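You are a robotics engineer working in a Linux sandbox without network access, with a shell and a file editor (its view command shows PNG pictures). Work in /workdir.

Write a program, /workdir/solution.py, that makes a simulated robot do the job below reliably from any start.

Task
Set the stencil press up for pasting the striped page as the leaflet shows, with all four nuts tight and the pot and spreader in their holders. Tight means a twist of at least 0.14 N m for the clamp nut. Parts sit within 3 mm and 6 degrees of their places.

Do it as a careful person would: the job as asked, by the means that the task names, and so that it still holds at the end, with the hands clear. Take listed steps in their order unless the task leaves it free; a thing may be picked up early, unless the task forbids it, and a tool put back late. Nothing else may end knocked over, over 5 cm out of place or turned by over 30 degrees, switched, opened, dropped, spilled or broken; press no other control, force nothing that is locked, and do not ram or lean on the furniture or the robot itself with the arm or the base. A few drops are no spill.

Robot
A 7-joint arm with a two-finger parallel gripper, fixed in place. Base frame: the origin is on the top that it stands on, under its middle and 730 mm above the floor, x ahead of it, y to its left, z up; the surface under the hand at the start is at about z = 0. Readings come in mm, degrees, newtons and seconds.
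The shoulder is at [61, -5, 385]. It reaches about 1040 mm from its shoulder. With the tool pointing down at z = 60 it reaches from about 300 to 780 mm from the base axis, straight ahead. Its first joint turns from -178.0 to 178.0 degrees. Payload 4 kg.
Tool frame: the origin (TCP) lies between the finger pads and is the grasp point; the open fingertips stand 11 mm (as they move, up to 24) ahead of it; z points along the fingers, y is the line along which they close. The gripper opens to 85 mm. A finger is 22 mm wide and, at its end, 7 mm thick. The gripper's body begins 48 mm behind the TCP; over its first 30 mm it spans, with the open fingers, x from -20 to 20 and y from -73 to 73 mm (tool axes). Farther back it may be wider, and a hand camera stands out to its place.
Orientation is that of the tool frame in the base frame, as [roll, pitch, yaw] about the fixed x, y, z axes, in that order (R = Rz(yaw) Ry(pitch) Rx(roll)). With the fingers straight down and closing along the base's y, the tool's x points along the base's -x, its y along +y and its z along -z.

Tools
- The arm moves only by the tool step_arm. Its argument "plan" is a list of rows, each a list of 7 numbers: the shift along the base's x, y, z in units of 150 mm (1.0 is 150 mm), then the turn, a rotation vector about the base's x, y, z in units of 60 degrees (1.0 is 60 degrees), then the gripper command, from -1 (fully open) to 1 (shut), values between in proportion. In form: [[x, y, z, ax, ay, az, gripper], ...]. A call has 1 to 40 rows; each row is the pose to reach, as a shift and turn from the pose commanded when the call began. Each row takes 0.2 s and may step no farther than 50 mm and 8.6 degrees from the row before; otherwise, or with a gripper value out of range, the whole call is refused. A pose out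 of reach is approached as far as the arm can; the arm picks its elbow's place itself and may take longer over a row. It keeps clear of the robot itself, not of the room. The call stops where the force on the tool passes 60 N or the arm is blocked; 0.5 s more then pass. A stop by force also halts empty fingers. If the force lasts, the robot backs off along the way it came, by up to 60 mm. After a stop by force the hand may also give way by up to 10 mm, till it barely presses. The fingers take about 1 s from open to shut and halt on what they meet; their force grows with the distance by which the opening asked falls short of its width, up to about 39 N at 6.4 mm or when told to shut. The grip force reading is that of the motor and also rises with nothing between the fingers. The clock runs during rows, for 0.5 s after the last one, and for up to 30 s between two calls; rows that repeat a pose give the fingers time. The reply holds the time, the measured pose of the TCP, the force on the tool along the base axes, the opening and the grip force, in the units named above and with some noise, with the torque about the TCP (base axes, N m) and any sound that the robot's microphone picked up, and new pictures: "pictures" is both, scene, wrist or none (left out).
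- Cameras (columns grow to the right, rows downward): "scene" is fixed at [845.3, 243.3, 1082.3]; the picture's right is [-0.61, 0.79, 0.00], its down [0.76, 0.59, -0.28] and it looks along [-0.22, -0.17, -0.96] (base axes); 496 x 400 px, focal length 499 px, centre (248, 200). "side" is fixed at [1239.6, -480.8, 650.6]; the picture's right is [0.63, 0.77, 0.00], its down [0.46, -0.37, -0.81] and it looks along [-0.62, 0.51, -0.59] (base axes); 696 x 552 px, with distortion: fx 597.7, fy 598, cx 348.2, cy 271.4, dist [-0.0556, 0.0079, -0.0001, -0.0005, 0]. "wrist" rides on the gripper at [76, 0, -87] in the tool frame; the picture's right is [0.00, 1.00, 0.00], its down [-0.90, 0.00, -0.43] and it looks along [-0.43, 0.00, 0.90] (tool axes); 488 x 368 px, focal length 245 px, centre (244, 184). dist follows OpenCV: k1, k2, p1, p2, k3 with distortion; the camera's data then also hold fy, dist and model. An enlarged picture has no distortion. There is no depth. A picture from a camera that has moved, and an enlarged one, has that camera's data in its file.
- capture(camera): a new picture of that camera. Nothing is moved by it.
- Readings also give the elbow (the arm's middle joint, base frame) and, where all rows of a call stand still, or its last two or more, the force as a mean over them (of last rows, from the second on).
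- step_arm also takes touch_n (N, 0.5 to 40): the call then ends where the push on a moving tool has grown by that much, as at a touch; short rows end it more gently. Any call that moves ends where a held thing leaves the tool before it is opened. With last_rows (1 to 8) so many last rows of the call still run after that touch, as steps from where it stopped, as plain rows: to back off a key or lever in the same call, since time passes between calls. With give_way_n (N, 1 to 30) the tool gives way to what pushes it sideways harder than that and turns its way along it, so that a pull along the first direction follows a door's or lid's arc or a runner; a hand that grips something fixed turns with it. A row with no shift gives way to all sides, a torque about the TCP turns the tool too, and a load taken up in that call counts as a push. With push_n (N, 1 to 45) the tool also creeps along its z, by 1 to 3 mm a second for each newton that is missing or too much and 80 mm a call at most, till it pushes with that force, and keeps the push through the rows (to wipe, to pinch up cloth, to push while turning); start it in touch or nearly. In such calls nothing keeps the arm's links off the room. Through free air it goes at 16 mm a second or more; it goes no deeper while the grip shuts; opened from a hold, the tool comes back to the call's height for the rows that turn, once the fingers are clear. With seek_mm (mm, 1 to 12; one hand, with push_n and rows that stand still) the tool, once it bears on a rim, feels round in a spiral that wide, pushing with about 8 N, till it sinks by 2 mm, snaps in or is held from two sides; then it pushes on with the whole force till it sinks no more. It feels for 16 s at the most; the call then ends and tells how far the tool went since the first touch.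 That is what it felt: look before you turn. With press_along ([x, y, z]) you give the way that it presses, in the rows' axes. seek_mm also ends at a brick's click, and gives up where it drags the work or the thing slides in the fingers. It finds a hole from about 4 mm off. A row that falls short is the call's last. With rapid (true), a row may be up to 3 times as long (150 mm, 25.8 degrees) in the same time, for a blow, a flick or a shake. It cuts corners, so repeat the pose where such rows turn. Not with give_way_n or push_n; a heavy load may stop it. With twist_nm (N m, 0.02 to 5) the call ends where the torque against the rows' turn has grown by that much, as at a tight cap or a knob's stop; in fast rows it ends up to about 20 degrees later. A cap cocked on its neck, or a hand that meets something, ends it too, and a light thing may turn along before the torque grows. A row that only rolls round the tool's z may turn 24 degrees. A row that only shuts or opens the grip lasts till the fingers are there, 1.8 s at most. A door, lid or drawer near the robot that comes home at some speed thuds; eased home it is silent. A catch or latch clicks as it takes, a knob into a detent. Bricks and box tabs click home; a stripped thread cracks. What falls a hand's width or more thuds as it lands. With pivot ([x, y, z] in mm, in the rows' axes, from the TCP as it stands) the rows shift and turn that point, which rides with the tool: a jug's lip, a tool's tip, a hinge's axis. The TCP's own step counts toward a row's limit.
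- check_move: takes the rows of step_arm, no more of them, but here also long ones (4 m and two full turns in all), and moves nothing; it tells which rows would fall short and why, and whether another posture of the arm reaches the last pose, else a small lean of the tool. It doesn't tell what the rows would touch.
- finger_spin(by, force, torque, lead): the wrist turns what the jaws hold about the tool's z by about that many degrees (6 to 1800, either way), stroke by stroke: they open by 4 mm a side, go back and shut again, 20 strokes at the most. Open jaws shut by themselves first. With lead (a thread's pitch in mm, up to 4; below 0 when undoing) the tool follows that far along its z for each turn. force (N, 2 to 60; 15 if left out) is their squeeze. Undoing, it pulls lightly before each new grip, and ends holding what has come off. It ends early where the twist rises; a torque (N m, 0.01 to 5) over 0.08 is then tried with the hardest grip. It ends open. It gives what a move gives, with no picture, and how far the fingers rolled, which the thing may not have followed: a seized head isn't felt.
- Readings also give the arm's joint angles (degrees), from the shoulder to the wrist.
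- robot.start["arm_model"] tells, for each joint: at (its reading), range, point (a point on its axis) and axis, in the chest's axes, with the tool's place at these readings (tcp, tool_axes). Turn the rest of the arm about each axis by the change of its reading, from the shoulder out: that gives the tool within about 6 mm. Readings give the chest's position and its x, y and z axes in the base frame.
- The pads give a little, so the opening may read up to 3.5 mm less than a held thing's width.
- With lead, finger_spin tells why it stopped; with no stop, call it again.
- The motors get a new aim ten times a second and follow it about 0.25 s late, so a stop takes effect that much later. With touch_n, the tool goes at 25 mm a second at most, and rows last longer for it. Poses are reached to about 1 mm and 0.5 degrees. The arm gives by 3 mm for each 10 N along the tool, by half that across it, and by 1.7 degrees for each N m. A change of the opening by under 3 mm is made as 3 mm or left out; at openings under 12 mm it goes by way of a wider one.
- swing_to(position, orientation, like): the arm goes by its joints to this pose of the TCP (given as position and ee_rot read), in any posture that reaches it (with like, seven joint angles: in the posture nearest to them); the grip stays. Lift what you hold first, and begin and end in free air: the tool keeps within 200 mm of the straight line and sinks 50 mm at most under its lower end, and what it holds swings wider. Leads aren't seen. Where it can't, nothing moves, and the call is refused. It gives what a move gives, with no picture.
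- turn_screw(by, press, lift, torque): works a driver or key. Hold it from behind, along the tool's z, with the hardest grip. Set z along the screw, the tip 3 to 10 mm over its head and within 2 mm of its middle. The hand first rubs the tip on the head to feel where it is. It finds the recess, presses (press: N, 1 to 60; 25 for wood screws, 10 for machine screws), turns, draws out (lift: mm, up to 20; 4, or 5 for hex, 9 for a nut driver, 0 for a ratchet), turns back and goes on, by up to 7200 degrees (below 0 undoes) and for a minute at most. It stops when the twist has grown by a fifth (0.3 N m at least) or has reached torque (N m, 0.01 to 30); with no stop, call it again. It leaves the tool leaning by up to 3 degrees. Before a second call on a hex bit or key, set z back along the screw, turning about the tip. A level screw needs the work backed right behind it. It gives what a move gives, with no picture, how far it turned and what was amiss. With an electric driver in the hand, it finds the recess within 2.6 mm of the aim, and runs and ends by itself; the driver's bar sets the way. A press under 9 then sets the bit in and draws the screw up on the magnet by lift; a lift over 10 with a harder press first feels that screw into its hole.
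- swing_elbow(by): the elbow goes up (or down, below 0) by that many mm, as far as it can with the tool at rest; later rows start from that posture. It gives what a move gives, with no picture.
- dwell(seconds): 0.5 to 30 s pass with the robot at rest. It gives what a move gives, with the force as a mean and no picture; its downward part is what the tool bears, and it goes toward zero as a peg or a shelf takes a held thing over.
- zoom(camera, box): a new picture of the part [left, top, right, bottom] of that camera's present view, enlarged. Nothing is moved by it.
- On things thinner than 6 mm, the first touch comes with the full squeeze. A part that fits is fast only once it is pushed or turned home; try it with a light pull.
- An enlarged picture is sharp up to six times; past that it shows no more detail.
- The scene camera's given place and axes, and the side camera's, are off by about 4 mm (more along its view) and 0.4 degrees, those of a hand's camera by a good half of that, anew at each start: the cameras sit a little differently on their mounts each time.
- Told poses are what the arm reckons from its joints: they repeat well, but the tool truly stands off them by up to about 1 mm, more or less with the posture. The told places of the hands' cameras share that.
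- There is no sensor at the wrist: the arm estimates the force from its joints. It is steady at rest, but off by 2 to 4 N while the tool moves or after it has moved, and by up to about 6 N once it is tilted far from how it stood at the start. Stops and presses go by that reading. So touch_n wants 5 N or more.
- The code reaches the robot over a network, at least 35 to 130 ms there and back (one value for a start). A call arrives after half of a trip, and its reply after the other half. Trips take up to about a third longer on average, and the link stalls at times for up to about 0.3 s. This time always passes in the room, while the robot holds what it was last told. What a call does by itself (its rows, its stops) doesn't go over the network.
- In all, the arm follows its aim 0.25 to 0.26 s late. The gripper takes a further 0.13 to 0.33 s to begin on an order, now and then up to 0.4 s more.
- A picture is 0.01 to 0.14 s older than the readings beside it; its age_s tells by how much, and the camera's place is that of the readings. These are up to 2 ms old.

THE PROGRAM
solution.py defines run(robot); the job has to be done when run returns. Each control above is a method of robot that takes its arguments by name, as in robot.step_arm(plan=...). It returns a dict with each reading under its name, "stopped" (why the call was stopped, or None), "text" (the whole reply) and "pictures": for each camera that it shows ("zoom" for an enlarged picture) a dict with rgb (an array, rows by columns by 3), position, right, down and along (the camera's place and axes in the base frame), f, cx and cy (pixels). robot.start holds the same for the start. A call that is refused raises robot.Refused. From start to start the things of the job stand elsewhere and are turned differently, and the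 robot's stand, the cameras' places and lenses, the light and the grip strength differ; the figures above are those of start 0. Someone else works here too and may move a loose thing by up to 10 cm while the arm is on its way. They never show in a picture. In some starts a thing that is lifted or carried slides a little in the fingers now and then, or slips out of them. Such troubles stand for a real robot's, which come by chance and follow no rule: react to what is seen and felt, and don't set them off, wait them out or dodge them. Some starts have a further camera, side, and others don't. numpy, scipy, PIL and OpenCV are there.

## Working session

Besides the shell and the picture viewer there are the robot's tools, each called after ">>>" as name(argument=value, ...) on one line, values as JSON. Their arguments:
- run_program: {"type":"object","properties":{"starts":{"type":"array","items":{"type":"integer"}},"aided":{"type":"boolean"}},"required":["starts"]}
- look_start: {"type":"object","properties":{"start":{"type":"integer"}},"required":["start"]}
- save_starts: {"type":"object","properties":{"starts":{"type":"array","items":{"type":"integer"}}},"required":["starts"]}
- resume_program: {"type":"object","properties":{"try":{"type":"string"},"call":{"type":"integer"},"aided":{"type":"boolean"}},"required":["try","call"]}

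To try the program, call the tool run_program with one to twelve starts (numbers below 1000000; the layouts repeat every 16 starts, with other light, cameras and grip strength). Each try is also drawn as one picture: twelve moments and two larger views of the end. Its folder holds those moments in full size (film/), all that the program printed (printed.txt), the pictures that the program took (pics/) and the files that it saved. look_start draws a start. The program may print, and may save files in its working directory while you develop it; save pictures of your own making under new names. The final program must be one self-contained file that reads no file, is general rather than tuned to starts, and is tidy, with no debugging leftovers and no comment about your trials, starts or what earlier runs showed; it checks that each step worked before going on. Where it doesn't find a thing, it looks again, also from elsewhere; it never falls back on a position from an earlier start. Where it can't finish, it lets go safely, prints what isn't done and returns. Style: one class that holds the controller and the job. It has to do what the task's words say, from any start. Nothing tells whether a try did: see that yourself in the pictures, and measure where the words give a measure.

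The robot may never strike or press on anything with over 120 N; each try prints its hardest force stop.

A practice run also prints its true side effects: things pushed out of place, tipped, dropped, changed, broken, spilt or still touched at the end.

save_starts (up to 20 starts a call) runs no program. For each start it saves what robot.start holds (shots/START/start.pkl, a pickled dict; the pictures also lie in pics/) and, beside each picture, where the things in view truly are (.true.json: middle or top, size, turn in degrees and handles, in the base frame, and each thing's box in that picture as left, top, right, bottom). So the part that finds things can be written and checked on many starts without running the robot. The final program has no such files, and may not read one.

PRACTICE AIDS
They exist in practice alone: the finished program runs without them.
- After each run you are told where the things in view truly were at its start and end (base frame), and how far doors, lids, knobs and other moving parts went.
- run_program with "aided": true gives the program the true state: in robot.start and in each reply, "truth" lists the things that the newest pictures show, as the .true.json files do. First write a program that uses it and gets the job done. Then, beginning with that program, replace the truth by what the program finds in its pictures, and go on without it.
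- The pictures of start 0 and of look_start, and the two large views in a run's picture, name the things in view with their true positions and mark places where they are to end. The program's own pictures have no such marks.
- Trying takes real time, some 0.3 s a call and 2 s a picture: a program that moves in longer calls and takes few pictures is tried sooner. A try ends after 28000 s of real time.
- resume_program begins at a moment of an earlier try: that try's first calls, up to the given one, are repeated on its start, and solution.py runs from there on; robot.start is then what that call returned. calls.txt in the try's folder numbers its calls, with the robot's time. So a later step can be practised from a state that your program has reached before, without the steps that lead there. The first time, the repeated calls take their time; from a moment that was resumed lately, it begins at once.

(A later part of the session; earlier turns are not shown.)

```bash
cd /workdir; cat src/20_arm* src/30_vision*
```

```text
class PressSetter:
    """The controller of the arm and the job."""

    def __init__(self, robot):
        self.robot = robot
        model = robot.start["arm_model"]
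        points = np.array(model["point"])
        self.shoulder = np.array([*points[0, :2], robot.start["chest position"][2]])
        self.upper_arm = np.linalg.norm(points[3] - points[1])
        self.forearm = np.linalg.norm(points[5] - points[3])
        self.hand_length = np.linalg.norm(model["tcp"] - points[5])
        told = self.camera_pose(robot.start["pictures"]["wrist"]) @ inverse(CAMERA)
        self.bias = np.array(robot.start["position"]) - told[:3, 3]
        self.note(robot.start)
        self.commanded = self.tool.copy()
        self.grip_command = -1.0
        self.mount = np.eye(4)
        self.white = np.ones(3)
        self.press = None
        self.leaflet = None
        self.parts = []
        self.held = None
        self.steps = job_steps()

    # ------------------------------------------------------------ kinematics

    def posture(self, poses):
        """Azimuth, shoulder, elbow, wrist swing (two) and wrist twist for one pose or many."""
        x, y, z = (poses[..., :3, 3] - self.hand_length * poses[..., :3, 2] - self.shoulder).T
        a, b = self.upper_arm, self.forearm
        elbow = np.arccos(np.clip((x * x + y * y + z * z - a * a - b * b) / (2 * a * b), -1, 1))
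        pitch = np.arctan2(np.hypot(x, y), z) - np.arctan2(b * np.sin(elbow), a + b * np.cos(elbow))
        azimuth = np.arctan2(y, x)
        forearm = Rotation.from_euler("ZY", np.stack([azimuth, pitch + elbow], -1)).as_matrix()
        wrist = np.swapaxes(forearm, -1, -2) @ poses[..., :3, :3]
        swing = unit(np.stack([-wrist[..., 1, 2], wrist[..., 0, 2]], -1))
        swing *= np.arccos(np.clip(wrist[..., 2, 2:], -1, 1))
        twist = np.arctan2(wrist[..., 1, 0] - wrist[..., 0, 1], -wrist[..., 0, 0] - wrist[..., 1, 1])
        return np.degrees(np.stack([azimuth, pitch, elbow, *swing.T, twist], -1))

    def pose_of(self, posture):
        azimuth, pitch, elbow, swing_x, swing_y, twist = posture
        return (shift(self.shoulder) @ turn(Z, azimuth) @ turn(Y, pitch)
                @ shift(0, 0, self.upper_arm) @ turn(Y, elbow) @ shift(0, 0, self.forearm)
                @ turn([swing_x, swing_y, 0]) @ turn(Z, 180 - twist)
                @ shift(0, 0, self.hand_length))

    @staticmethod
    def joint_angles(posture):
        azimuth, pitch, elbow, swing_x, swing_y, twist = posture
        side = 1 if swing_y >= 0 else -1
        roll = np.degrees(np.arctan2(side * swing_x, side * swing_y))
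        return [azimuth, pitch, 0.0, elbow, roll, side * np.hypot(swing_x, swing_y), twist - roll]

    def strain(self, poses):
        """A cost that grows towards the limits of the joints, and is endless beyond them."""
        azimuth, _, elbow, swing_x, swing_y, twist = self.posture(poses).T
        bend = np.hypot(swing_x, swing_y)
        roll = np.abs(twist - np.degrees(np.arctan2(swing_x, np.maximum(swing_y, 20))))
        within_limits = ((20 < elbow) & (elbow < 141) & (np.abs(azimuth) < 150) & (bend < 108)
                         & (np.abs(twist) < 160) & (roll < 165))
        cost = (3 * ramp(-elbow, -45, -20) ** 2 + 2 * ramp(elbow, 125, 141) ** 2
                + ramp(bend, 90, 108) ** 2 + (twist / 160) ** 4 + 0.2 * (twist / 160) ** 2
                + 0.5 * ramp(-bend, -20, 0) + (swing_x / 60) ** 2)
        return np.where(within_limits, cost, np.inf)

    def present_posture(self):
        posture, roll = self.posture(self.tool), self.reading["joint angles"][6]
        if abs(posture[5] - roll) > 240:
            posture[5] += 360 * np.sign(roll)
        return posture

    # ------------------------------------------------------------ the room

    def solids(self, without=None):
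        """Everything that is known to stand in the room, but for one part or fixed thing."""
        found = [posed(STAND, np.eye(4))]
        if without != "press":
            found.append(posed(FIXTURES + SHAPES["press"].solids, self.press))
        if self.leaflet is not None and without != "leaflet":
            found.append(posed(SHAPES["leaflet"].solids, self.leaflet @ LEAFLET_FACE))
        found += [posed(SHAPES[part.kind].solids, part.pose) for part in self.parts
                  if part is not without and part is not self.held]
        return np.vstack(found)

    def hand_fits(self, pose, opening, solids, finger_gap, body_gap):
        ends, body = hand_skin(round(opening))
        return (clearance(solids, carry(pose, ends), finger_gap) >= finger_gap
                and clearance(solids, carry(pose, body), body_gap) >= body_gap)

    def arm_fits(self, posture):
        """Whether the two long links keep clear of the leaflet."""
        upper = shift(self.shoulder) @ turn(Z, posture[0]) @ turn(Y, posture[1])
        lower = upper @ shift(0, 0, self.upper_arm) @ turn(Y, posture[2])
        line = np.linspace(0.1, 1, 10)[:, None] * Z
        points = np.vstack([carry(upper, line * self.upper_arm), carry(lower, line * self.forearm)])
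        leaflet = posed(SHAPES["leaflet"].solids, self.leaflet @ LEAFLET_FACE)
        return gaps(leaflet, points).min() > 68

    # ------------------------------------------------------------ moving

    def note(self, reply):
        self.reading = reply
        self.tool = shift(np.array(reply["position"]) - self.bias)
        self.tool[:3, :3] = Rotation.from_euler("xyz", reply["ee_rot"], degrees=True).as_matrix()
        self.opening = reply["opening"]

    def follow(self, poses, **options):
        """Runs through the poses; tells why the arm stopped early, or None."""
        for first in range(0, len(poses), 40):
            chunk = poses[first:first + 40]
            steps = [difference(self.commanded, pose) for pose in chunk]
            plan = [[*(offset / 150).tolist(), *(spin / 60).tolist(), float(self.grip_command)]
                    for offset, spin in steps]
            self.note(self.robot.step_arm(plan=plan, **options))
            if self.reading["stopped"]:
                self.commanded = self.tool.copy()
                return self.reading["stopped"]
            self.commanded = chunk[-1].copy()
        return None

    @staticmethod
    def between(start, end, step):
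        offset, spin = difference(start, end)
        count = max(1, int(np.ceil(max(np.linalg.norm(offset) / step, np.linalg.norm(spin) / 8))))
        return [moved(start, offset * k / count, spin * k / count) for k in range(1, count + 1)]

    def glide(self, target, step=15.0, **options):
        """Goes along a straight line, by so many mm a row."""
        return self.follow(self.between(self.commanded, target, step), **options)

    def set_opening(self, opening):
        self.grip_command = np.clip(1 - 2 * opening / 85, -1, 1)
        self.follow([self.commanded])

    def route(self, target):
        """Poses through free air to the target, arching as high as need be; None if none do."""
        start, end = self.present_posture(), self.posture(target)
        solids = np.vstack([self.solids(), posed([ANY_PART], self.press)])
        load = None if self.held is None else carry(self.held.in_hand, SHAPES[self.held.kind].skin)
        count = int(max(np.abs(end - start).max() / 7, distance(self.tool, target) / 25, 2)) + 1

        def room(pose):
            ends, body = hand_skin(round(self.opening))
            points = [ends[::4], body] + ([] if load is None else [load])
            return min(clearance(solids, carry(pose, cloud), 25) for cloud in points)

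        ends_room = np.array([room(self.tool), room(target)])
        for arch in (0, 4, 8, 13, 20, 28, 38):
            shares = np.linspace(0, 1, count + arch // 2 + 1)[1:-1]
            poses = []
            for share in shares:
                posture = start + share * (end - start)
                posture[1] -= arch * np.sqrt(np.sin(np.pi * share))
                pose = self.pose_of(posture)
                gone = np.array([distance(pose, self.tool), distance(pose, target)])
                needed = min(22, *(ends_room - 2 + 0.15 * gone))
                if not self.arm_fits(posture) or room(pose) < needed:
                    break
                poses.append(pose)
            else:
                return poses + [target]
        return None

    def travel(self, target):
        """Goes through free air to the target; tells whether the tool got there."""
        for _ in range(3):
            corners = self.route(target)
            if corners is None:
                return False
            rows = self.rows_along([self.commanded] + corners)
            stopped = self.follow(rows)
            if stopped and self.held is not None and self.opening < 3:
                return False
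            offset, spin = difference(self.tool, target)
            if np.linalg.norm(offset) < 3 and np.linalg.norm(spin) < 2:
                return True
            self.commanded = self.tool.copy()
            self.straighten_elbow()
        return False

    @staticmethod
    def rows_along(corners):
        """Rows at an even pace along a chain of poses, slower at both ends."""
        steps = [difference(a, b) for a, b in zip(corners, corners[1:])]
        lengths = [max(np.linalg.norm(offset) / 42, np.linalg.norm(spin) / 8, 1e-6)
                   for offset, spin in steps]
        ends = np.concatenate([[0], np.cumsum(lengths)])
        paces = np.array([0.5] + [1.0] * int(np.ceil(ends[-1] - 0.9)) + [0.4])
        rows = []
        for run in np.cumsum(paces) * ends[-1] / paces.sum():
            index = min(np.searchsorted(ends, run) - 1, len(steps) - 1)
            share = (run - ends[index]) / lengths[index]
            rows.append(moved(corners[index], steps[index][0] * share, steps[index][1] * share))
        return rows

    def swing(self, target):
        """Goes by the joints into the plain, elbow-up posture at the target."""
        orientation = Rotation.from_matrix(target[:3, :3]).as_euler("xyz", degrees=True)
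        try:
            self.note(self.robot.swing_to(
                position=(target[:3, 3] + self.bias).tolist(), orientation=orientation.tolist(),
                like=[float(angle) for angle in self.joint_angles(self.posture(target))]))
        except self.robot.Refused:
            return False
        self.commanded = self.tool.copy() if self.reading["stopped"] else target.copy()
        return not self.reading["stopped"]

    def straighten_elbow(self):
        """Rises well clear of everything and takes the plain posture there."""
        posture = self.present_posture()
        while self.pose_of(posture)[2, 3] < 400 and posture[1] > -20:
            posture[1] -= 2
        self.follow(self.rows_along([self.commanded, self.pose_of(posture)]))
        posture[2:] = np.clip(posture[2:], [30, -20, 20, -120], [130, 20, 90, 120])
        self.swing(self.pose_of(posture))

    # ------------------------------------------------------------ pictures

    @staticmethod
    def camera_pose(picture):
        pose = shift(picture["position"])
        axes = np.array([picture["right"], picture["down"], picture["along"]]).T
        pose[:3, :3] = Rotation.from_matrix(axes).as_matrix()
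        return pose

    def view_of(self, picture, on_hand=True):
        told = self.camera_pose(picture)
        return Record(image=cv2.GaussianBlur(picture["rgb"].astype(np.float32), (0, 0), 0.8),
                      told=told, tool=told @ inverse(CAMERA) if on_hand else self.tool,
                      on_hand=on_hand, opening=self.opening, focal=picture["f"],
                      centre=np.array([picture["cx"], picture["cy"]]) - 0.5)

    def eye(self, view):
        """The pose of the camera that took a view."""
        return view.told @ self.mount if view.on_hand else view.told

    def project(self, view, points):
        local = carry(inverse(self.eye(view)), points)
        return view.centre + view.focal * local[..., :2] / np.maximum(local[..., 2:], 1)

    def ray(self, view, pixels):
        flat = (np.asarray(pixels, float) - view.centre) / view.focal
        local = np.concatenate([flat, np.ones_like(flat[..., :1])], -1)
        return unit(local @ self.eye(view)[:3, :3].T)

    def on_level(self, view, pixels, height):
        """Where the rays through pixels meet a level plane."""
        origin, rays = self.eye(view)[:3, 3], self.ray(view, pixels)
        return origin + rays * (height - origin[2]) / np.minimum(rays[..., 2:], -0.05)

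    @staticmethod
    def colours(image, pixels):
        """The colours at an array of rows of pixels."""
        pixels = pixels.astype(np.float32)
        return cv2.remap(image, pixels[..., 0], pixels[..., 1], cv2.INTER_LINEAR)

    @staticmethod
    def in_frame(view, pixels, margin=2):
        size = np.array(view.image.shape[1::-1])
        return ((pixels >= margin) & (pixels <= size - 1 - margin)).all(-1)

    @staticmethod
    def hand_solids(view):
        ends, links = fingers(view.opening)
        solids = posed(ends + links + WRIST, view.tool)
        solids[:, 3:6] += [0.8, 0.2, 0.8]
        return solids

    def look(self, points=None):
        """A picture of the hand camera: whole, or enlarged round some points."""
        if points is None:
            return self.view_of(self.robot.capture(camera="wrist")["pictures"]["wrist"])
        whole = self.robot.start["pictures"]["wrist"]
        size = np.array(whole["rgb"].shape[1::-1], float)
        frame = Record(told=self.tool @ CAMERA, on_hand=True, focal=whole["f"],
                       centre=np.array([whole["cx"], whole["cy"]]))
        pixels = np.clip(self.project(frame, points), 0, size)
        low, high = pixels.min(0), pixels.max(0)
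        half = size / 2 * np.clip(((high - low + 22) / size).max(), 1 / 6, 1)
        middle = np.clip((low + high) / 2, half, size - half)
        if half[0] > 0.47 * size[0]:
            return self.look()
        area = np.concatenate([middle - half, middle + half]).round().tolist()
        return self.view_of(self.robot.zoom(camera="wrist", box=area)["pictures"]["zoom"])

    # ------------------------------------------------------------ fitting edges

    def visible_edges(self, kind, pose, view, others):
        """The edge samples of a thing that a view should show, in the thing's frame."""
        edges = SHAPES[kind].edges
        eye = self.eye(view)[:3, 3]
        sight = unit(carry(inverse(pose), eye) - edges[:, :3])
        a, b = (edges[:, 6:9] * sight).sum(1), (edges[:, 9:12] * sight).sum(1)
        sort = edges[:, 18]
        outline = (a * b < 0) & (sort != PRINTED)
        crease = (np.minimum(a, b) > 0.15) & (sort == SHARP)
        edges = edges.copy()
        edges[crease, 15:18] = ANY
        keep = outline | crease | ((a > 0.17) & (sort == PRINTED))
        keep &= np.abs((edges[:, 3:6] * sight).sum(1)) < 0.97
        keep &= self.in_frame(view, self.project(view, carry(pose, edges[:, :3])), 5)
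        edges, sight = edges[keep], sight[keep]
        if not len(edges):
            return edges
        lifted = carry(pose, edges[:, :3] + 0.5 * edges[:, 12:15] + 1.2 * sight)
        own = [] if kind == "leaflet" else [posed(SHAPES[kind].solids, pose)]
        solids = np.vstack([others, self.hand_solids(view)] + own)
        solids = solids[solids[:, 2] + np.linalg.norm(solids[:, 3:6], axis=1) > lifted[:, 2].min()]
        return edges[~hidden(solids, eye, lifted)]

    def match_edges(self, edges, pose, view, reach):
        """Searches the picture across each edge sample, as far as the reach (mm)."""
        points = carry(pose, edges[:, :3])
        pixels = self.project(view, points)
        along, outward = (self.project(view, carry(pose, edges[:, :3] + 0.1 * way)) - pixels
                          for way in (edges[:, 3:6], edges[:, 12:15]))
        along = unit(along)
        normals = along[:, ::-1] * [1, -1]
        normals *= np.where((normals * outward).sum(1) < 0, -1, 1)[:, None]
        scale = view.focal / carry(inverse(self.eye(view)), points)[:, 2]
        span = np.maximum(reach * scale, 2.0)
        step = np.maximum(span / 12, 0.5)
        offsets = np.arange(-14, 15) * step[:, None]
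        line = pixels[:, None] + offsets[..., None] * normals[:, None]
        aside = (along * np.maximum(step, 1)[:, None])[:, None]
        profile = sum(self.colours(view.image, line + k * aside) for k in (-1, 0, 1)) / 3
        profile /= profile.mean(1, keepdims=True) + 25
        change = (profile[:, 4:] + profile[:, 3:-1] - profile[:, 1:-3] - profile[:, :-4]) / 2
        cue = edges[:, 15:18]
        known = np.abs(cue).sum(1) > 0
        strength = np.where(known[:, None], (change * cue[:, None]).sum(2),
                            np.linalg.norm(change, axis=2) / 2)
        strength *= self.in_frame(view, line[:, :-4], 0) & self.in_frame(view, line[:, 4:], 0)
        offsets = offsets[:, 2:-2]
        peaks = (strength[:, 1:-1] >= strength[:, :-2]) & (strength[:, 1:-1] > strength[:, 2:])
        rating = peaks * strength[:, 1:-1] * np.exp(-(offsets[:, 1:-1] / span[:, None]) ** 2)
        rating *= np.abs(offsets[:, 1:-1]) <= span[:, None]
        rows, best = np.arange(len(edges)), rating.argmax(1) + 1
        before, peak, after = (strength[rows, best + k] for k in (-1, 0, 1))
        fine = 0.5 * (before - after) / np.minimum(before - 2 * peak + after, -1e-6)
        found = offsets[rows, best] + np.clip(fine, -1, 1) * step
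        weight = np.clip((peak - 0.012) / 0.04, 0, 1) * (rating.max(1) > 0)
        return Record(view=view, points=edges[:, :3], normals=normals, scale=scale, span=span,
                      pixels=pixels + found[:, None] * normals, weight=weight, known=known,
                      swells=scale * (edges[:, 18] != PRINTED))

    def misses(self, match, pose):
        """How many pixels each sample lies off the edge that was found for it."""
        pixels = self.project(match.view, carry(pose, match.points))
        return ((pixels - match.pixels) * match.normals).sum(1)

    @staticmethod
    def trust(match, misses, reach):
        """Robust weights of matched samples; far off, only edges of known colour count fully."""
        share = np.where(match.known | (reach < 1.3), 1.0, 0.25)
        noise = np.hypot(0.7, 0.3 * reach * match.scale)
        return match.weight * share / (1 + (misses / noise) ** 2) ** 2 / noise ** 2

    def fit(self, kind, guess, views, reach, spread, axes=None, without=None):
        """The pose of a thing that best explains the views, and the share of edges that agree.

        spread tells how far the guess may be off along and about the axes of a frame. Outlines
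        may seem a little swollen or shrunk, so that is fitted too rather than taken for depth.
        """
        others = self.solids(kind if kind in ("press", "leaflet") else without)
        others = others[others[:, 3:6].max(1) < 500]
        if self.held is not None and self.held is not without:
            others = np.vstack([others, posed(SHAPES[self.held.kind].solids,
                                              self.tool @ self.held.in_hand)])
        whiten = np.eye(7) / SWELL
        whiten[:6, :6] = np.kron(np.eye(2), np.eye(3) if axes is None else axes[:3, :3].T)
        whiten[:6] /= np.array(spread, float)[:, None]
        prior = whiten.T @ whiten
        pose, swell, matches = guess, 0.0, []
        reaches = [reach * 0.7 ** k for k in range(12) if reach * 0.7 ** k > 0.55] + [0.5, 0.5]
        for reach in reaches:
            seen = [(self.visible_edges(kind, pose, view, others), view) for view in views]
            matches = [self.match_edges(edges, pose, view, reach) for edges, view in seen
                       if len(edges) > 4]
            for _ in range(3):
                normal = prior.copy()
                pull = prior @ np.hstack([*difference(guess, pose), swell])
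                for match in matches:
                    misses = self.misses(match, pose) + swell * match.swells
                    slopes = np.column_stack([self.slopes(match, pose), match.swells])
                    weights = self.trust(match, misses, reach) * max(1, reach) ** 2
                    weighted = slopes.T * weights * min(1, 50 / len(weights))
                    normal += weighted @ slopes
                    pull += weighted @ misses
                step = -np.linalg.solve(normal, pull)
                pose, swell = moved(pose, step[:3], step[3:6]), swell + step[6]
        agree = [match.weight * (np.abs(self.misses(match, pose) + swell * match.swells)
                                 < 1 + 0.25 * match.scale) for match in matches]
        self.swell = swell  # DEV
        return pose, np.concatenate(agree + [np.zeros(8)]).mean()

    def slopes(self, match, pose):
        """How the misses change with a shift and a turn of the pose."""
        eye = self.eye(match.view)
        points = carry(pose, match.points)
        local = carry(inverse(eye), points)
        depthwise = -(match.normals * local[:, :2]).sum(1) / local[:, 2]
        by_shift = np.column_stack([match.normals, depthwise]) @ eye[:3, :3].T
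        by_shift *= (match.view.focal / local[:, 2])[:, None]
        return np.hstack([by_shift, np.radians(np.cross(points - pose[:3, 3], by_shift))])

    def calibrate(self, views):
        """Finds how the camera sits on its mount, together with the pose of the press."""
        def varied(step):
            mount = start_mount @ moved(np.eye(4), step[:3], step[3:6])
            return mount, moved(start_press, step[6:9], step[9] * Z)

        start_mount, start_press, state = self.mount, self.press, np.zeros(10)
        prior = np.diag(1 / np.array([3, 3, 3, 0.4, 0.4, 0.4, 10, 10, 0.06, 3]) ** 2)
        nothing = posed(STAND, np.eye(4))
        for reach in (18, 13, 9, 6, 4, 3, 2, 1.5, 1, 0.7, 0.5):
            seen = [(self.visible_edges("press", self.press, view, nothing), view) for view in views]
            matches = [self.match_edges(edges, self.press, view, reach) for edges, view in seen
                       if len(edges) > 4]

            def all_misses(step):
                self.mount, self.press = varied(step)
                return [self.misses(match, self.press) for match in matches]

            for _ in range(3):
                nudged = [np.concatenate(all_misses(state + 0.01 * way)) for way in np.eye(10)]
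                misses = all_misses(state)
                weights = np.concatenate([self.trust(match, miss, reach)
                                          for match, miss in zip(matches, misses)])
                weights *= 0.2 * max(1, reach) ** 2
                misses = np.concatenate(misses)
                slopes = (np.array(nudged) - misses) / 0.01
                state = state - np.linalg.solve((slopes * weights) @ slopes.T + prior,
                                                (slopes * weights) @ misses + prior @ state)
            self.mount, self.press = varied(state)
        return np.mean(np.abs(misses) < 1.2)
```

```bash
cd /workdir; cat src/40_find* src/50_plan*
```

```text
    # ------------------------------------------------------------ finding things

    def sightings(self, kind, view, frame, region, least, count):
        """Where a thing's colours show in a region of a level frame, the best places first."""
        look = LOOKS[kind]
        grid = plan_grid(*region, look.spacing, look.height)
        pixels = self.project(view, carry(frame, grid))
        valid = self.in_frame(view, pixels)
        if valid.sum() < 100:
            return []
        colours = self.colours(view.image, pixels) / self.white
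        colours[~valid] = np.median(colours[valid].mean(1))
        maps = {tint: np.float32(share * valid)
                for tint, share in tints(np.float32(colours), look.spacing).items()}
        scores = np.array([sum(cv2.filter2D(maps[tint], -1, kernel, borderType=cv2.BORDER_CONSTANT)
                               for tint, kernel in stamps(kind, yaw).items())
                           for yaw in look.yaws]) * valid
        best, found = scores.max(0), []
        while len(found) < count and best.max() > least:
            row, column = np.unravel_index(best.argmax(), best.shape)
            place = shift(grid[row, column]) @ turn(Z, look.yaws[scores[:, row, column].argmax()])
            found.append(frame @ place)
            if kind != "press": print(f"    sight {kind} {best.max():.2f} {place[:2, 3]}")  # DEV
            own = posed([look.patches[0][2]], place)
            best[gaps(own, grid.reshape(-1, 3)).reshape(best.shape) < 10] = 0
        return found

    def press_in(self, view):
        """The pose of the press that one view suggests, or None."""
        pixels = view.image.reshape(-1, 3)
        brightness = pixels.mean(1)
        low, high = np.percentile(brightness, (55, 92))
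        self.white = np.median(pixels[(brightness >= low) & (brightness <= high)], axis=0)
        self.white /= self.white.mean()
        fits = []
        for sighting in self.sightings("press", view, np.eye(4), (-300, 1200, -900, 900), LOOKS["press"].least, 1):
            for way in (np.eye(4), shift(0, 40, 0) @ turn(Z, 180), turn(Z, 180)):
                self.press = sighting @ way @ shift(0, 0, -LOOKS["press"].height)
                fits.append(self.fit("press", self.press, [view], 20, (20, 20, 0.1, 0.1, 0.1, 4)))
        return max(fits, key=lambda found: found[1])[0] if fits else None

    def overviews(self):
        """Views of the whole table: from the fixed cameras, then from the hand held high."""
        fixed = [name for name in ("scene", "side") if name in self.robot.start["pictures"]]
        for name in fixed:
            yield self.view_of(self.robot.start["pictures"][name], on_hand=False)
        for azimuth in (0, 45, -45):
            if self.swing(self.pose_of([azimuth, 10, 80, 0, 60, 0])):
                yield self.look()
                yield self.view_of(self.robot.capture(camera="scene")["pictures"]["scene"], False)

    def find_press(self):
        for overview in self.overviews():
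            self.press, self.mount = self.press_in(overview), np.eye(4)
            if self.press is None:
                continue
            self.leaflet = self.press @ shift(0, 210, 0)
            views = [self.look() for pose in self.calibration_poses() if self.travel(pose)]
            if len(views) >= 3 and self.calibrate(views) > 0.7:
                table = carry(self.press, plan_grid(-300, 300, 190, 200, 10))
                pixels = [self.project(view, table) for view in views]
                colours = np.vstack([self.colours(view.image, spots)[self.in_frame(view, spots)]
                                     for view, spots in zip(views, pixels)])
                self.white = np.median(colours / colours.mean(1, keepdims=True), axis=0)
                return
        raise Stuck("the press was not found")

    def calibration_poses(self):
        """Poses that look at the press with the hand turned and leaning in several ways."""
        middle = carry(self.press, (0, 0, PRESS_TOP))
        offset = middle - self.shoulder
        outward = turn(Z, np.degrees(np.arctan2(offset[1], offset[0])))
        side = 1 if self.present_posture()[5] >= 0 else -1
        for twist, nod in ((100, 0), (0, 0), (-100, 0), (-90, 30)):
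            for lean in (0, 8, -8, 16, -16, 25, 35, 45):
                pose = (outward @ turn(Y, -lean) @ turn(X, 180) @ turn(Z, -side * twist)
                        @ turn(Y, nod))
                pose[:3, 3] = middle - carry(pose @ CAMERA, 290 * Z)
                if self.strain(pose) < 4:
                    yield pose
                    break

    def find_leaflet(self):
        """The leaflet is in the arm's way: finds it by two of its dark pictures."""
        inner, outer = (np.vstack([carry(LEAFLET_FACE, points + margin * normals)
                                   for points, normals in (polygon(corners, 12, 8)
                                                           for corners in LEAFLET_PICTURES)])
                        for margin in (-4, 5))
        guesses = np.array([self.press @ shift(x, y, 0) @ turn(Z, yaw) for x, y, yaw in product(
            range(-160, 161, 5), range(185, 300, 4), range(-15, 16, 3))])
        aim = carry(self.press, (0, 255, 50))
        for way in ((0, -0.6, 1), (0.4, -0.8, 1), (-0.4, -0.8, 1)):
            if not self.go_and_see(aim, 370, self.press[:3, :3] @ unit(np.array(way))):
                continue
            view = self.look()
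            light = np.log(view.image.mean(2) + 4)
            dark, pale = (self.colours(light, self.project(
                view, points @ guesses[:, :3, :3].transpose(0, 2, 1) + guesses[:, None, :3, 3]))
                for points in (inner, outer))
            contrast = np.clip(pale - dark, -0.3, 0.3) * (np.minimum(pale, dark) > 0)
            pose, score = self.fit("leaflet", guesses[contrast.mean(1).argmax()], [view], 4,
                                   (5, 5, 0.1, 0.1, 0.1, 3))
            print("leaflet", score, contrast.mean(1).max())  # DEV
            if score > 0.45:
                self.leaflet = pose
                return

    def go_and_see(self, point, how_far, way=Z):
        """Brings the hand camera to look at a point, as nearly from one way as it can."""
        cameras = np.array([aimed(turn(X, 180), 2, -way) @ spin @ turn(X, tilt) @ roll
                            for tilt in (0, 15, 30, 45) for spin in spins(8 if tilt else 1)
                            for roll in spins(12)])
        cameras[:, :3, 3] = point - how_far * cameras[:, :3, 2]
        tools = cameras @ inverse(CAMERA)
        aslant = np.degrees(np.arccos(np.clip(-cameras[:, :3, 2] @ way, -1, 1)))
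        costs = self.strain(tools) + (aslant / 15) ** 2
        costs += np.abs(self.posture(tools)[:, 5] - self.present_posture()[5]) / 200
        solids, tries = self.solids(), 0
        for index in np.argsort(costs)[:np.isfinite(costs).sum()]:
            if self.hand_fits(tools[index], self.opening, solids, 40, 40):
                tries += 1
                if self.travel(tools[index]):
                    return True
                if tries > 5:
                    break
        return False

    def floor_under(self, point, without=None):
        heights = np.arange(60, -0.1, -0.25)
        column = np.array([[*point[:2], height] for height in heights])
        inside = gaps(self.solids(without), column).min(0) <= 0.01
        return heights[inside.argmax()] if inside.any() else 0.0

    def settled(self, kind, pose, score, views, without=None):
        """The pose laid level on what is under it, if the views agree; else just resting on it."""
        up = pose[2, :3]
        upright = np.eye(3)[np.abs(up).argmax()] * np.sign(up[np.abs(up).argmax()])
        if kind in ROUND and abs(up[2]) < 0.5:
            upright = unit(up * [1, 1, 0])
        way = pose[:3, :3] @ upright
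        level = moved(pose, 0, unit(np.cross(way, Z)) * angle_between(way, Z))
        skin = carry(level, SHAPES[kind].skin)
        sole = skin[skin[:, 2] < skin[:, 2].min() + 0.3]
        drop = sole[0, 2] - self.floor_under(sole.mean(0), without)
        sight = pose[:3, 3] - self.eye(views[-1])[:3, 3]
        doubt = 2.5 + 0.015 * np.linalg.norm(sight)
        if angle_between(way, Z) < 14 and abs(drop) < doubt:
            level = moved(level, -drop * sight / sight[2])
            level, level_score = self.fit(kind, level, views, 1.5, (3, 3, 0.01, 0.01, 0.01, 5),
                                          without=without)
            if level_score > score - 0.1:
                return level, max(score, level_score)
        if SHAPES[kind].radius < 40:
            solids, skin = self.solids(without), carry(pose, SHAPES[kind].skin)
            runs = np.arange(-doubt, doubt, 0.3)
            free = [clearance(solids, skin + run * unit(sight), 1) > -0.2 for run in runs]
            if any(free) and not free[-1]:
                pose = moved(pose, runs[np.flatnonzero(free)[-1]] * unit(sight))
        return pose, score

    def recognise(self, kind, sighting, view):
        """Tries the ways in which a part may lie at a sighting; gives its pose, or None."""
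        radius = SHAPES[kind].radius + 6
        close = self.look(carry(sighting, radius * np.vstack([np.eye(3)[:2], -np.eye(3)[:2]])))
        floor = self.floor_under(sighting[:3, 3])
        pixel = self.project(view, sighting[:3, 3])
        base = sighting.copy()
        base[:3, 3] = self.on_level(view, pixel, floor + LOOKS[kind].height - BOARD_TOP)
        base[2, 3] = floor
        guesses = [base @ rest for rest in RESTS[kind]]
        if kind in ("nut", "pot", "bar"):
            guesses += [base @ shift(0, 0, 3) @ RESTS[kind][0] @ spin @ turn(Y, 25)
                        for spin in spins(2 if kind == "bar" else 6)]
        best, best_score = None, 0.0
        for index, guess in enumerate(guesses):
            pose, score = self.fit(kind, guess, [close], 8, (8, 8, 2.5, 10, 10, 10))
            pose, score = self.settled(kind, pose, score, [close])
            room = clearance(self.solids(), carry(pose, SHAPES[kind].skin), 20)
            score -= 0.04 * (index > 0) + 0.03 * max(0, -room - 3, room - 6)
            if score > best_score:
                best, best_score = pose, score
            if best_score > 0.88:
                break
        self.dev_seen(kind, best, best_score, close)  # DEV
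        return best if best_score > LEAST_SCORE else None

    def loose(self, kind):
        taken = [step.part for step in self.steps]
        return [part for part in self.parts
                if part.kind == kind and not any(part is other for other in taken)]

    def lacking(self):
        """The kinds of which fewer parts are known than the job needs."""
        return [kind for kind in SYMMETRIES if sum(part.kind == kind for part in self.parts)
                < sum(step.kind == kind for step in self.steps)]

    def scan(self, region):
        """Adds the parts that the hand camera shows in a region from where it is."""
        view = self.look()
        eye = self.eye(view)[:3, 3]
        screens = np.vstack([self.hand_solids(view), posed(STAND, np.eye(4)),
                             posed(SHAPES["leaflet"].solids, self.leaflet @ LEAFLET_FACE)])
        for kind in self.lacking():
            for sighting in self.sightings(kind, view, self.press, region, LOOKS[kind].least, 8):
                point = sighting[None, :3, 3]
                known = [posed(SHAPES[part.kind].solids, part.pose) for part in self.parts
                         if part.kind == kind or part.kind in ROUND]
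                if (kind not in self.lacking() or hidden(screens, eye, point)[0]
                        or any(gaps(solids, point).min() < 2 for solids in known)):
                    continue
                pose = self.recognise(kind, sighting, view)
                if pose is not None and all(distance(pose, part.pose) > 12 for part in self.parts
                                            if part.kind == kind):
                    self.parts.append(Record(kind=kind, pose=pose))

    def survey(self, near=None):
        """Looks over the table till every part is known, beginning near a point if given."""
        stations = [] if near is None else [(*carry(inverse(self.press), near)[:2], 330, 0, 0)]
        stations += [(230, 10, 400, 0, 0), (-250, 20, 400, 0, 0), (0, 30, 340, 0, -0.2),
                     (-380, 60, 330, 0.3, -0.3), (-200, -90, 300, 0, -0.4),
                     (-200, 170, 300, -0.3, -0.3), (200, 170, 300, 0.3, -0.3),
                     (300, -60, 300, -0.3, -0.3), (0, -90, 300, 0, -0.5), (0, 150, 300, 0, 0)]
        if self.opening < 80:
            self.set_opening(85)
        for x, y, how_far, *slant in stations:
            if not self.lacking():
                return
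            way = self.press[:3, :3] @ unit(np.array([*slant, 1.0]))
            if self.go_and_see(carry(self.press, (x, y, BOARD_TOP)), how_far, way):
                self.scan((max(x - 270, -600), min(x + 270, 590), -215, 330))

    def measure(self, part, reach=8):
        """Measures a resting part from where the hand is; tells whether it is still there."""
        view = self.look(carry(part.pose, SHAPES[part.kind].skin * 1.1))
        pose, score = self.fit(part.kind, part.pose, [view], reach, (5, 5, 2, 6, 6, 8), without=part)
        pose, score = self.settled(part.kind, pose, score, [view], part)
        self.dev_seen(part.kind, pose, score, view)  # DEV
        if score > LEAST_SCORE:
            part.pose = pose
        return score > LEAST_SCORE

    def forget(self, part):
        self.parts = [other for other in self.parts if other is not part]

    # ------------------------------------------------------------ choosing grips

    def approaches(self, part, pose, slack=0.0):
        """The cost of each grip (rows) in each symmetric way (columns) on a part at a pose."""
        table = grips(part.kind)
        pose = moved(pose, slack * Z)
        tools = (pose @ np.array(SYMMETRIES[part.kind]))[None] @ table.tool[:, None]
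        tilt = np.degrees(np.arccos(np.clip(-tools[..., 2, 2], -1, 1)))
        costs = np.full(tilt.shape, np.inf)
        steep = tilt < 66
        costs[steep] = self.strain(tools[steep]) + (tilt[steep] / 30) ** 2
        costs += 0.1 * (3 - (tools[..., :3, :3] * self.tool[:3, :3]).sum((2, 3)))
        solids = self.solids(part)
        near = solids[gaps(solids, pose[None, :3, 3])[:, 0] < SHAPES[part.kind].radius + 40]
        for opening, width in set(zip(table.opening, table.width)):
            chosen = np.isfinite(costs) & (table.opening == opening)[:, None]
            if not chosen.any():
                continue
            tips = np.array([[x, side * y, fingertip(width)] for x in (-11, 0, 11)
                             for side in BOTH_SIDES for y in (width / 2 + 2, opening / 2 + 7.5)])
            points = tips @ tools[chosen][:, :3, :3].transpose(0, 2, 1) + tools[chosen][:, None, :3, 3]
            below, around = (np.min([gaps(solid[None], points.reshape(-1, 3) + rise * Z)
                                     .reshape(len(points), -1).min(1) for solid in near], axis=0)
                             for rise in (0, 5))
            costs[chosen] += np.where(below < 1.2, np.inf, 0.5 * np.maximum(2.8 - below, 0) ** 2
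                                      + 0.3 * np.maximum(6 - around, 0))
        return Record(part=part, pose=pose, tools=tools, costs=costs, solids=solids, checked=set())

    def confirmed(self, options, row):
        """The best tool pose for a grip if the whole hand and arm fit there; else strikes it out."""
        table = grips(options.part.kind)
        column = options.costs[row].argmin()
        tool, opening = options.tools[row, column], table.opening[row]
        if (row, column) not in options.checked:
            itself = posed(SHAPES[options.part.kind].solids, options.pose)
            solids = np.vstack([options.solids, itself])
            backed = tool @ shift(0, 0, -BACK)
            way = [tool, tool @ shift(0, 0, -BACK / 2), *(moved(backed, z * Z) for z in (0, 15, 35))]
            if not (np.isfinite(self.strain(self.raised(backed, opening)))
                    and self.arm_fits(self.posture(tool))
                    and all(self.hand_fits(pose, opening, solids, 0.8, 7) for pose in way)):
                options.costs[table.family == table.family[row], column] = np.inf
                return None
            options.checked.add((row, column))
        return tool

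    def best_move(self, source, target, axial=False):
        """The best grip that suits a part both where it is and where it is to go, or None."""
        table = grips(source.part.kind)
        own = np.where(table.axial | (not axial), table.cost, np.inf)
        while True:
            totals = own + source.costs.min(1) + target.costs.min(1)
            row = totals.argmin()
            if not np.isfinite(totals[row]):
                return None
            start, end = self.confirmed(source, row), self.confirmed(target, row)
            if start is not None and end is not None:
                return Record(cost=totals[row], start=start, end=end, target=target.pose,
                              in_hand=inverse(table.tool[row]), width=table.width[row],
                              opening=table.opening[row], staging=False)

    def free_spots(self, part):
        """Places on the board, in easy reach, where a part can be put down for a new grip."""
        spots = carry(self.press, plan_grid(-340, 340, -80, 120, 20, BOARD_TOP)).reshape(-1, 3)
        solids = self.solids(part)
        solids = solids[solids[:, 2] + solids[:, 5] > BOARD_TOP + 0.5]
        room = gaps(solids, spots + 3 * Z).min(0) - SHAPES[part.kind].radius
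        costs = np.abs(np.linalg.norm((spots - self.shoulder)[:, :2], axis=1) - 480) / 100
        costs += np.maximum(50 - room, 0) / 12 + np.linalg.norm(spots - part.pose[:3, 3], axis=1) / 900
        costs[room < 8] = np.inf
        for _ in range(3):
            if np.isfinite(costs.min()):
                spot = spots[costs.argmin()]
                costs[np.linalg.norm(spots - spot, axis=1) < 110] = np.inf
                yield shift(spot)

    def plan(self, part, step):
        """The next move for a part: to its place, or to a spot from which that is in reach."""
        kind, axial = part.kind, part.kind == "nut"
        source = self.approaches(part, part.pose)
        goal = self.approaches(part, self.press @ step.place, {"pin": 4, "nut": 6}.get(kind, 0))
        best = self.best_move(source, goal, axial)
        halfway = None
        for spot in self.free_spots(part):
            if best is not None and best.cost < 9 + 4 * best.staging:
                break
            ways = RESTS[kind] if kind in ROUND else [spin @ RESTS[kind][0] for spin in spins(12)]
            for way in ways:
                stage = self.approaches(part, spot @ way)
                first = self.best_move(source, stage)
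                if first is None:
                    continue
                second = self.best_move(stage, goal, axial)
                first.staging = True
                if second is None:
                    if distance(part.pose, spot) > 40 and (halfway is None or first.cost < halfway.cost):
                        halfway = first
                    continue
                first.cost += second.cost + 4
                if best is None or first.cost < best.cost:
                    best = first
        return best or halfway
```

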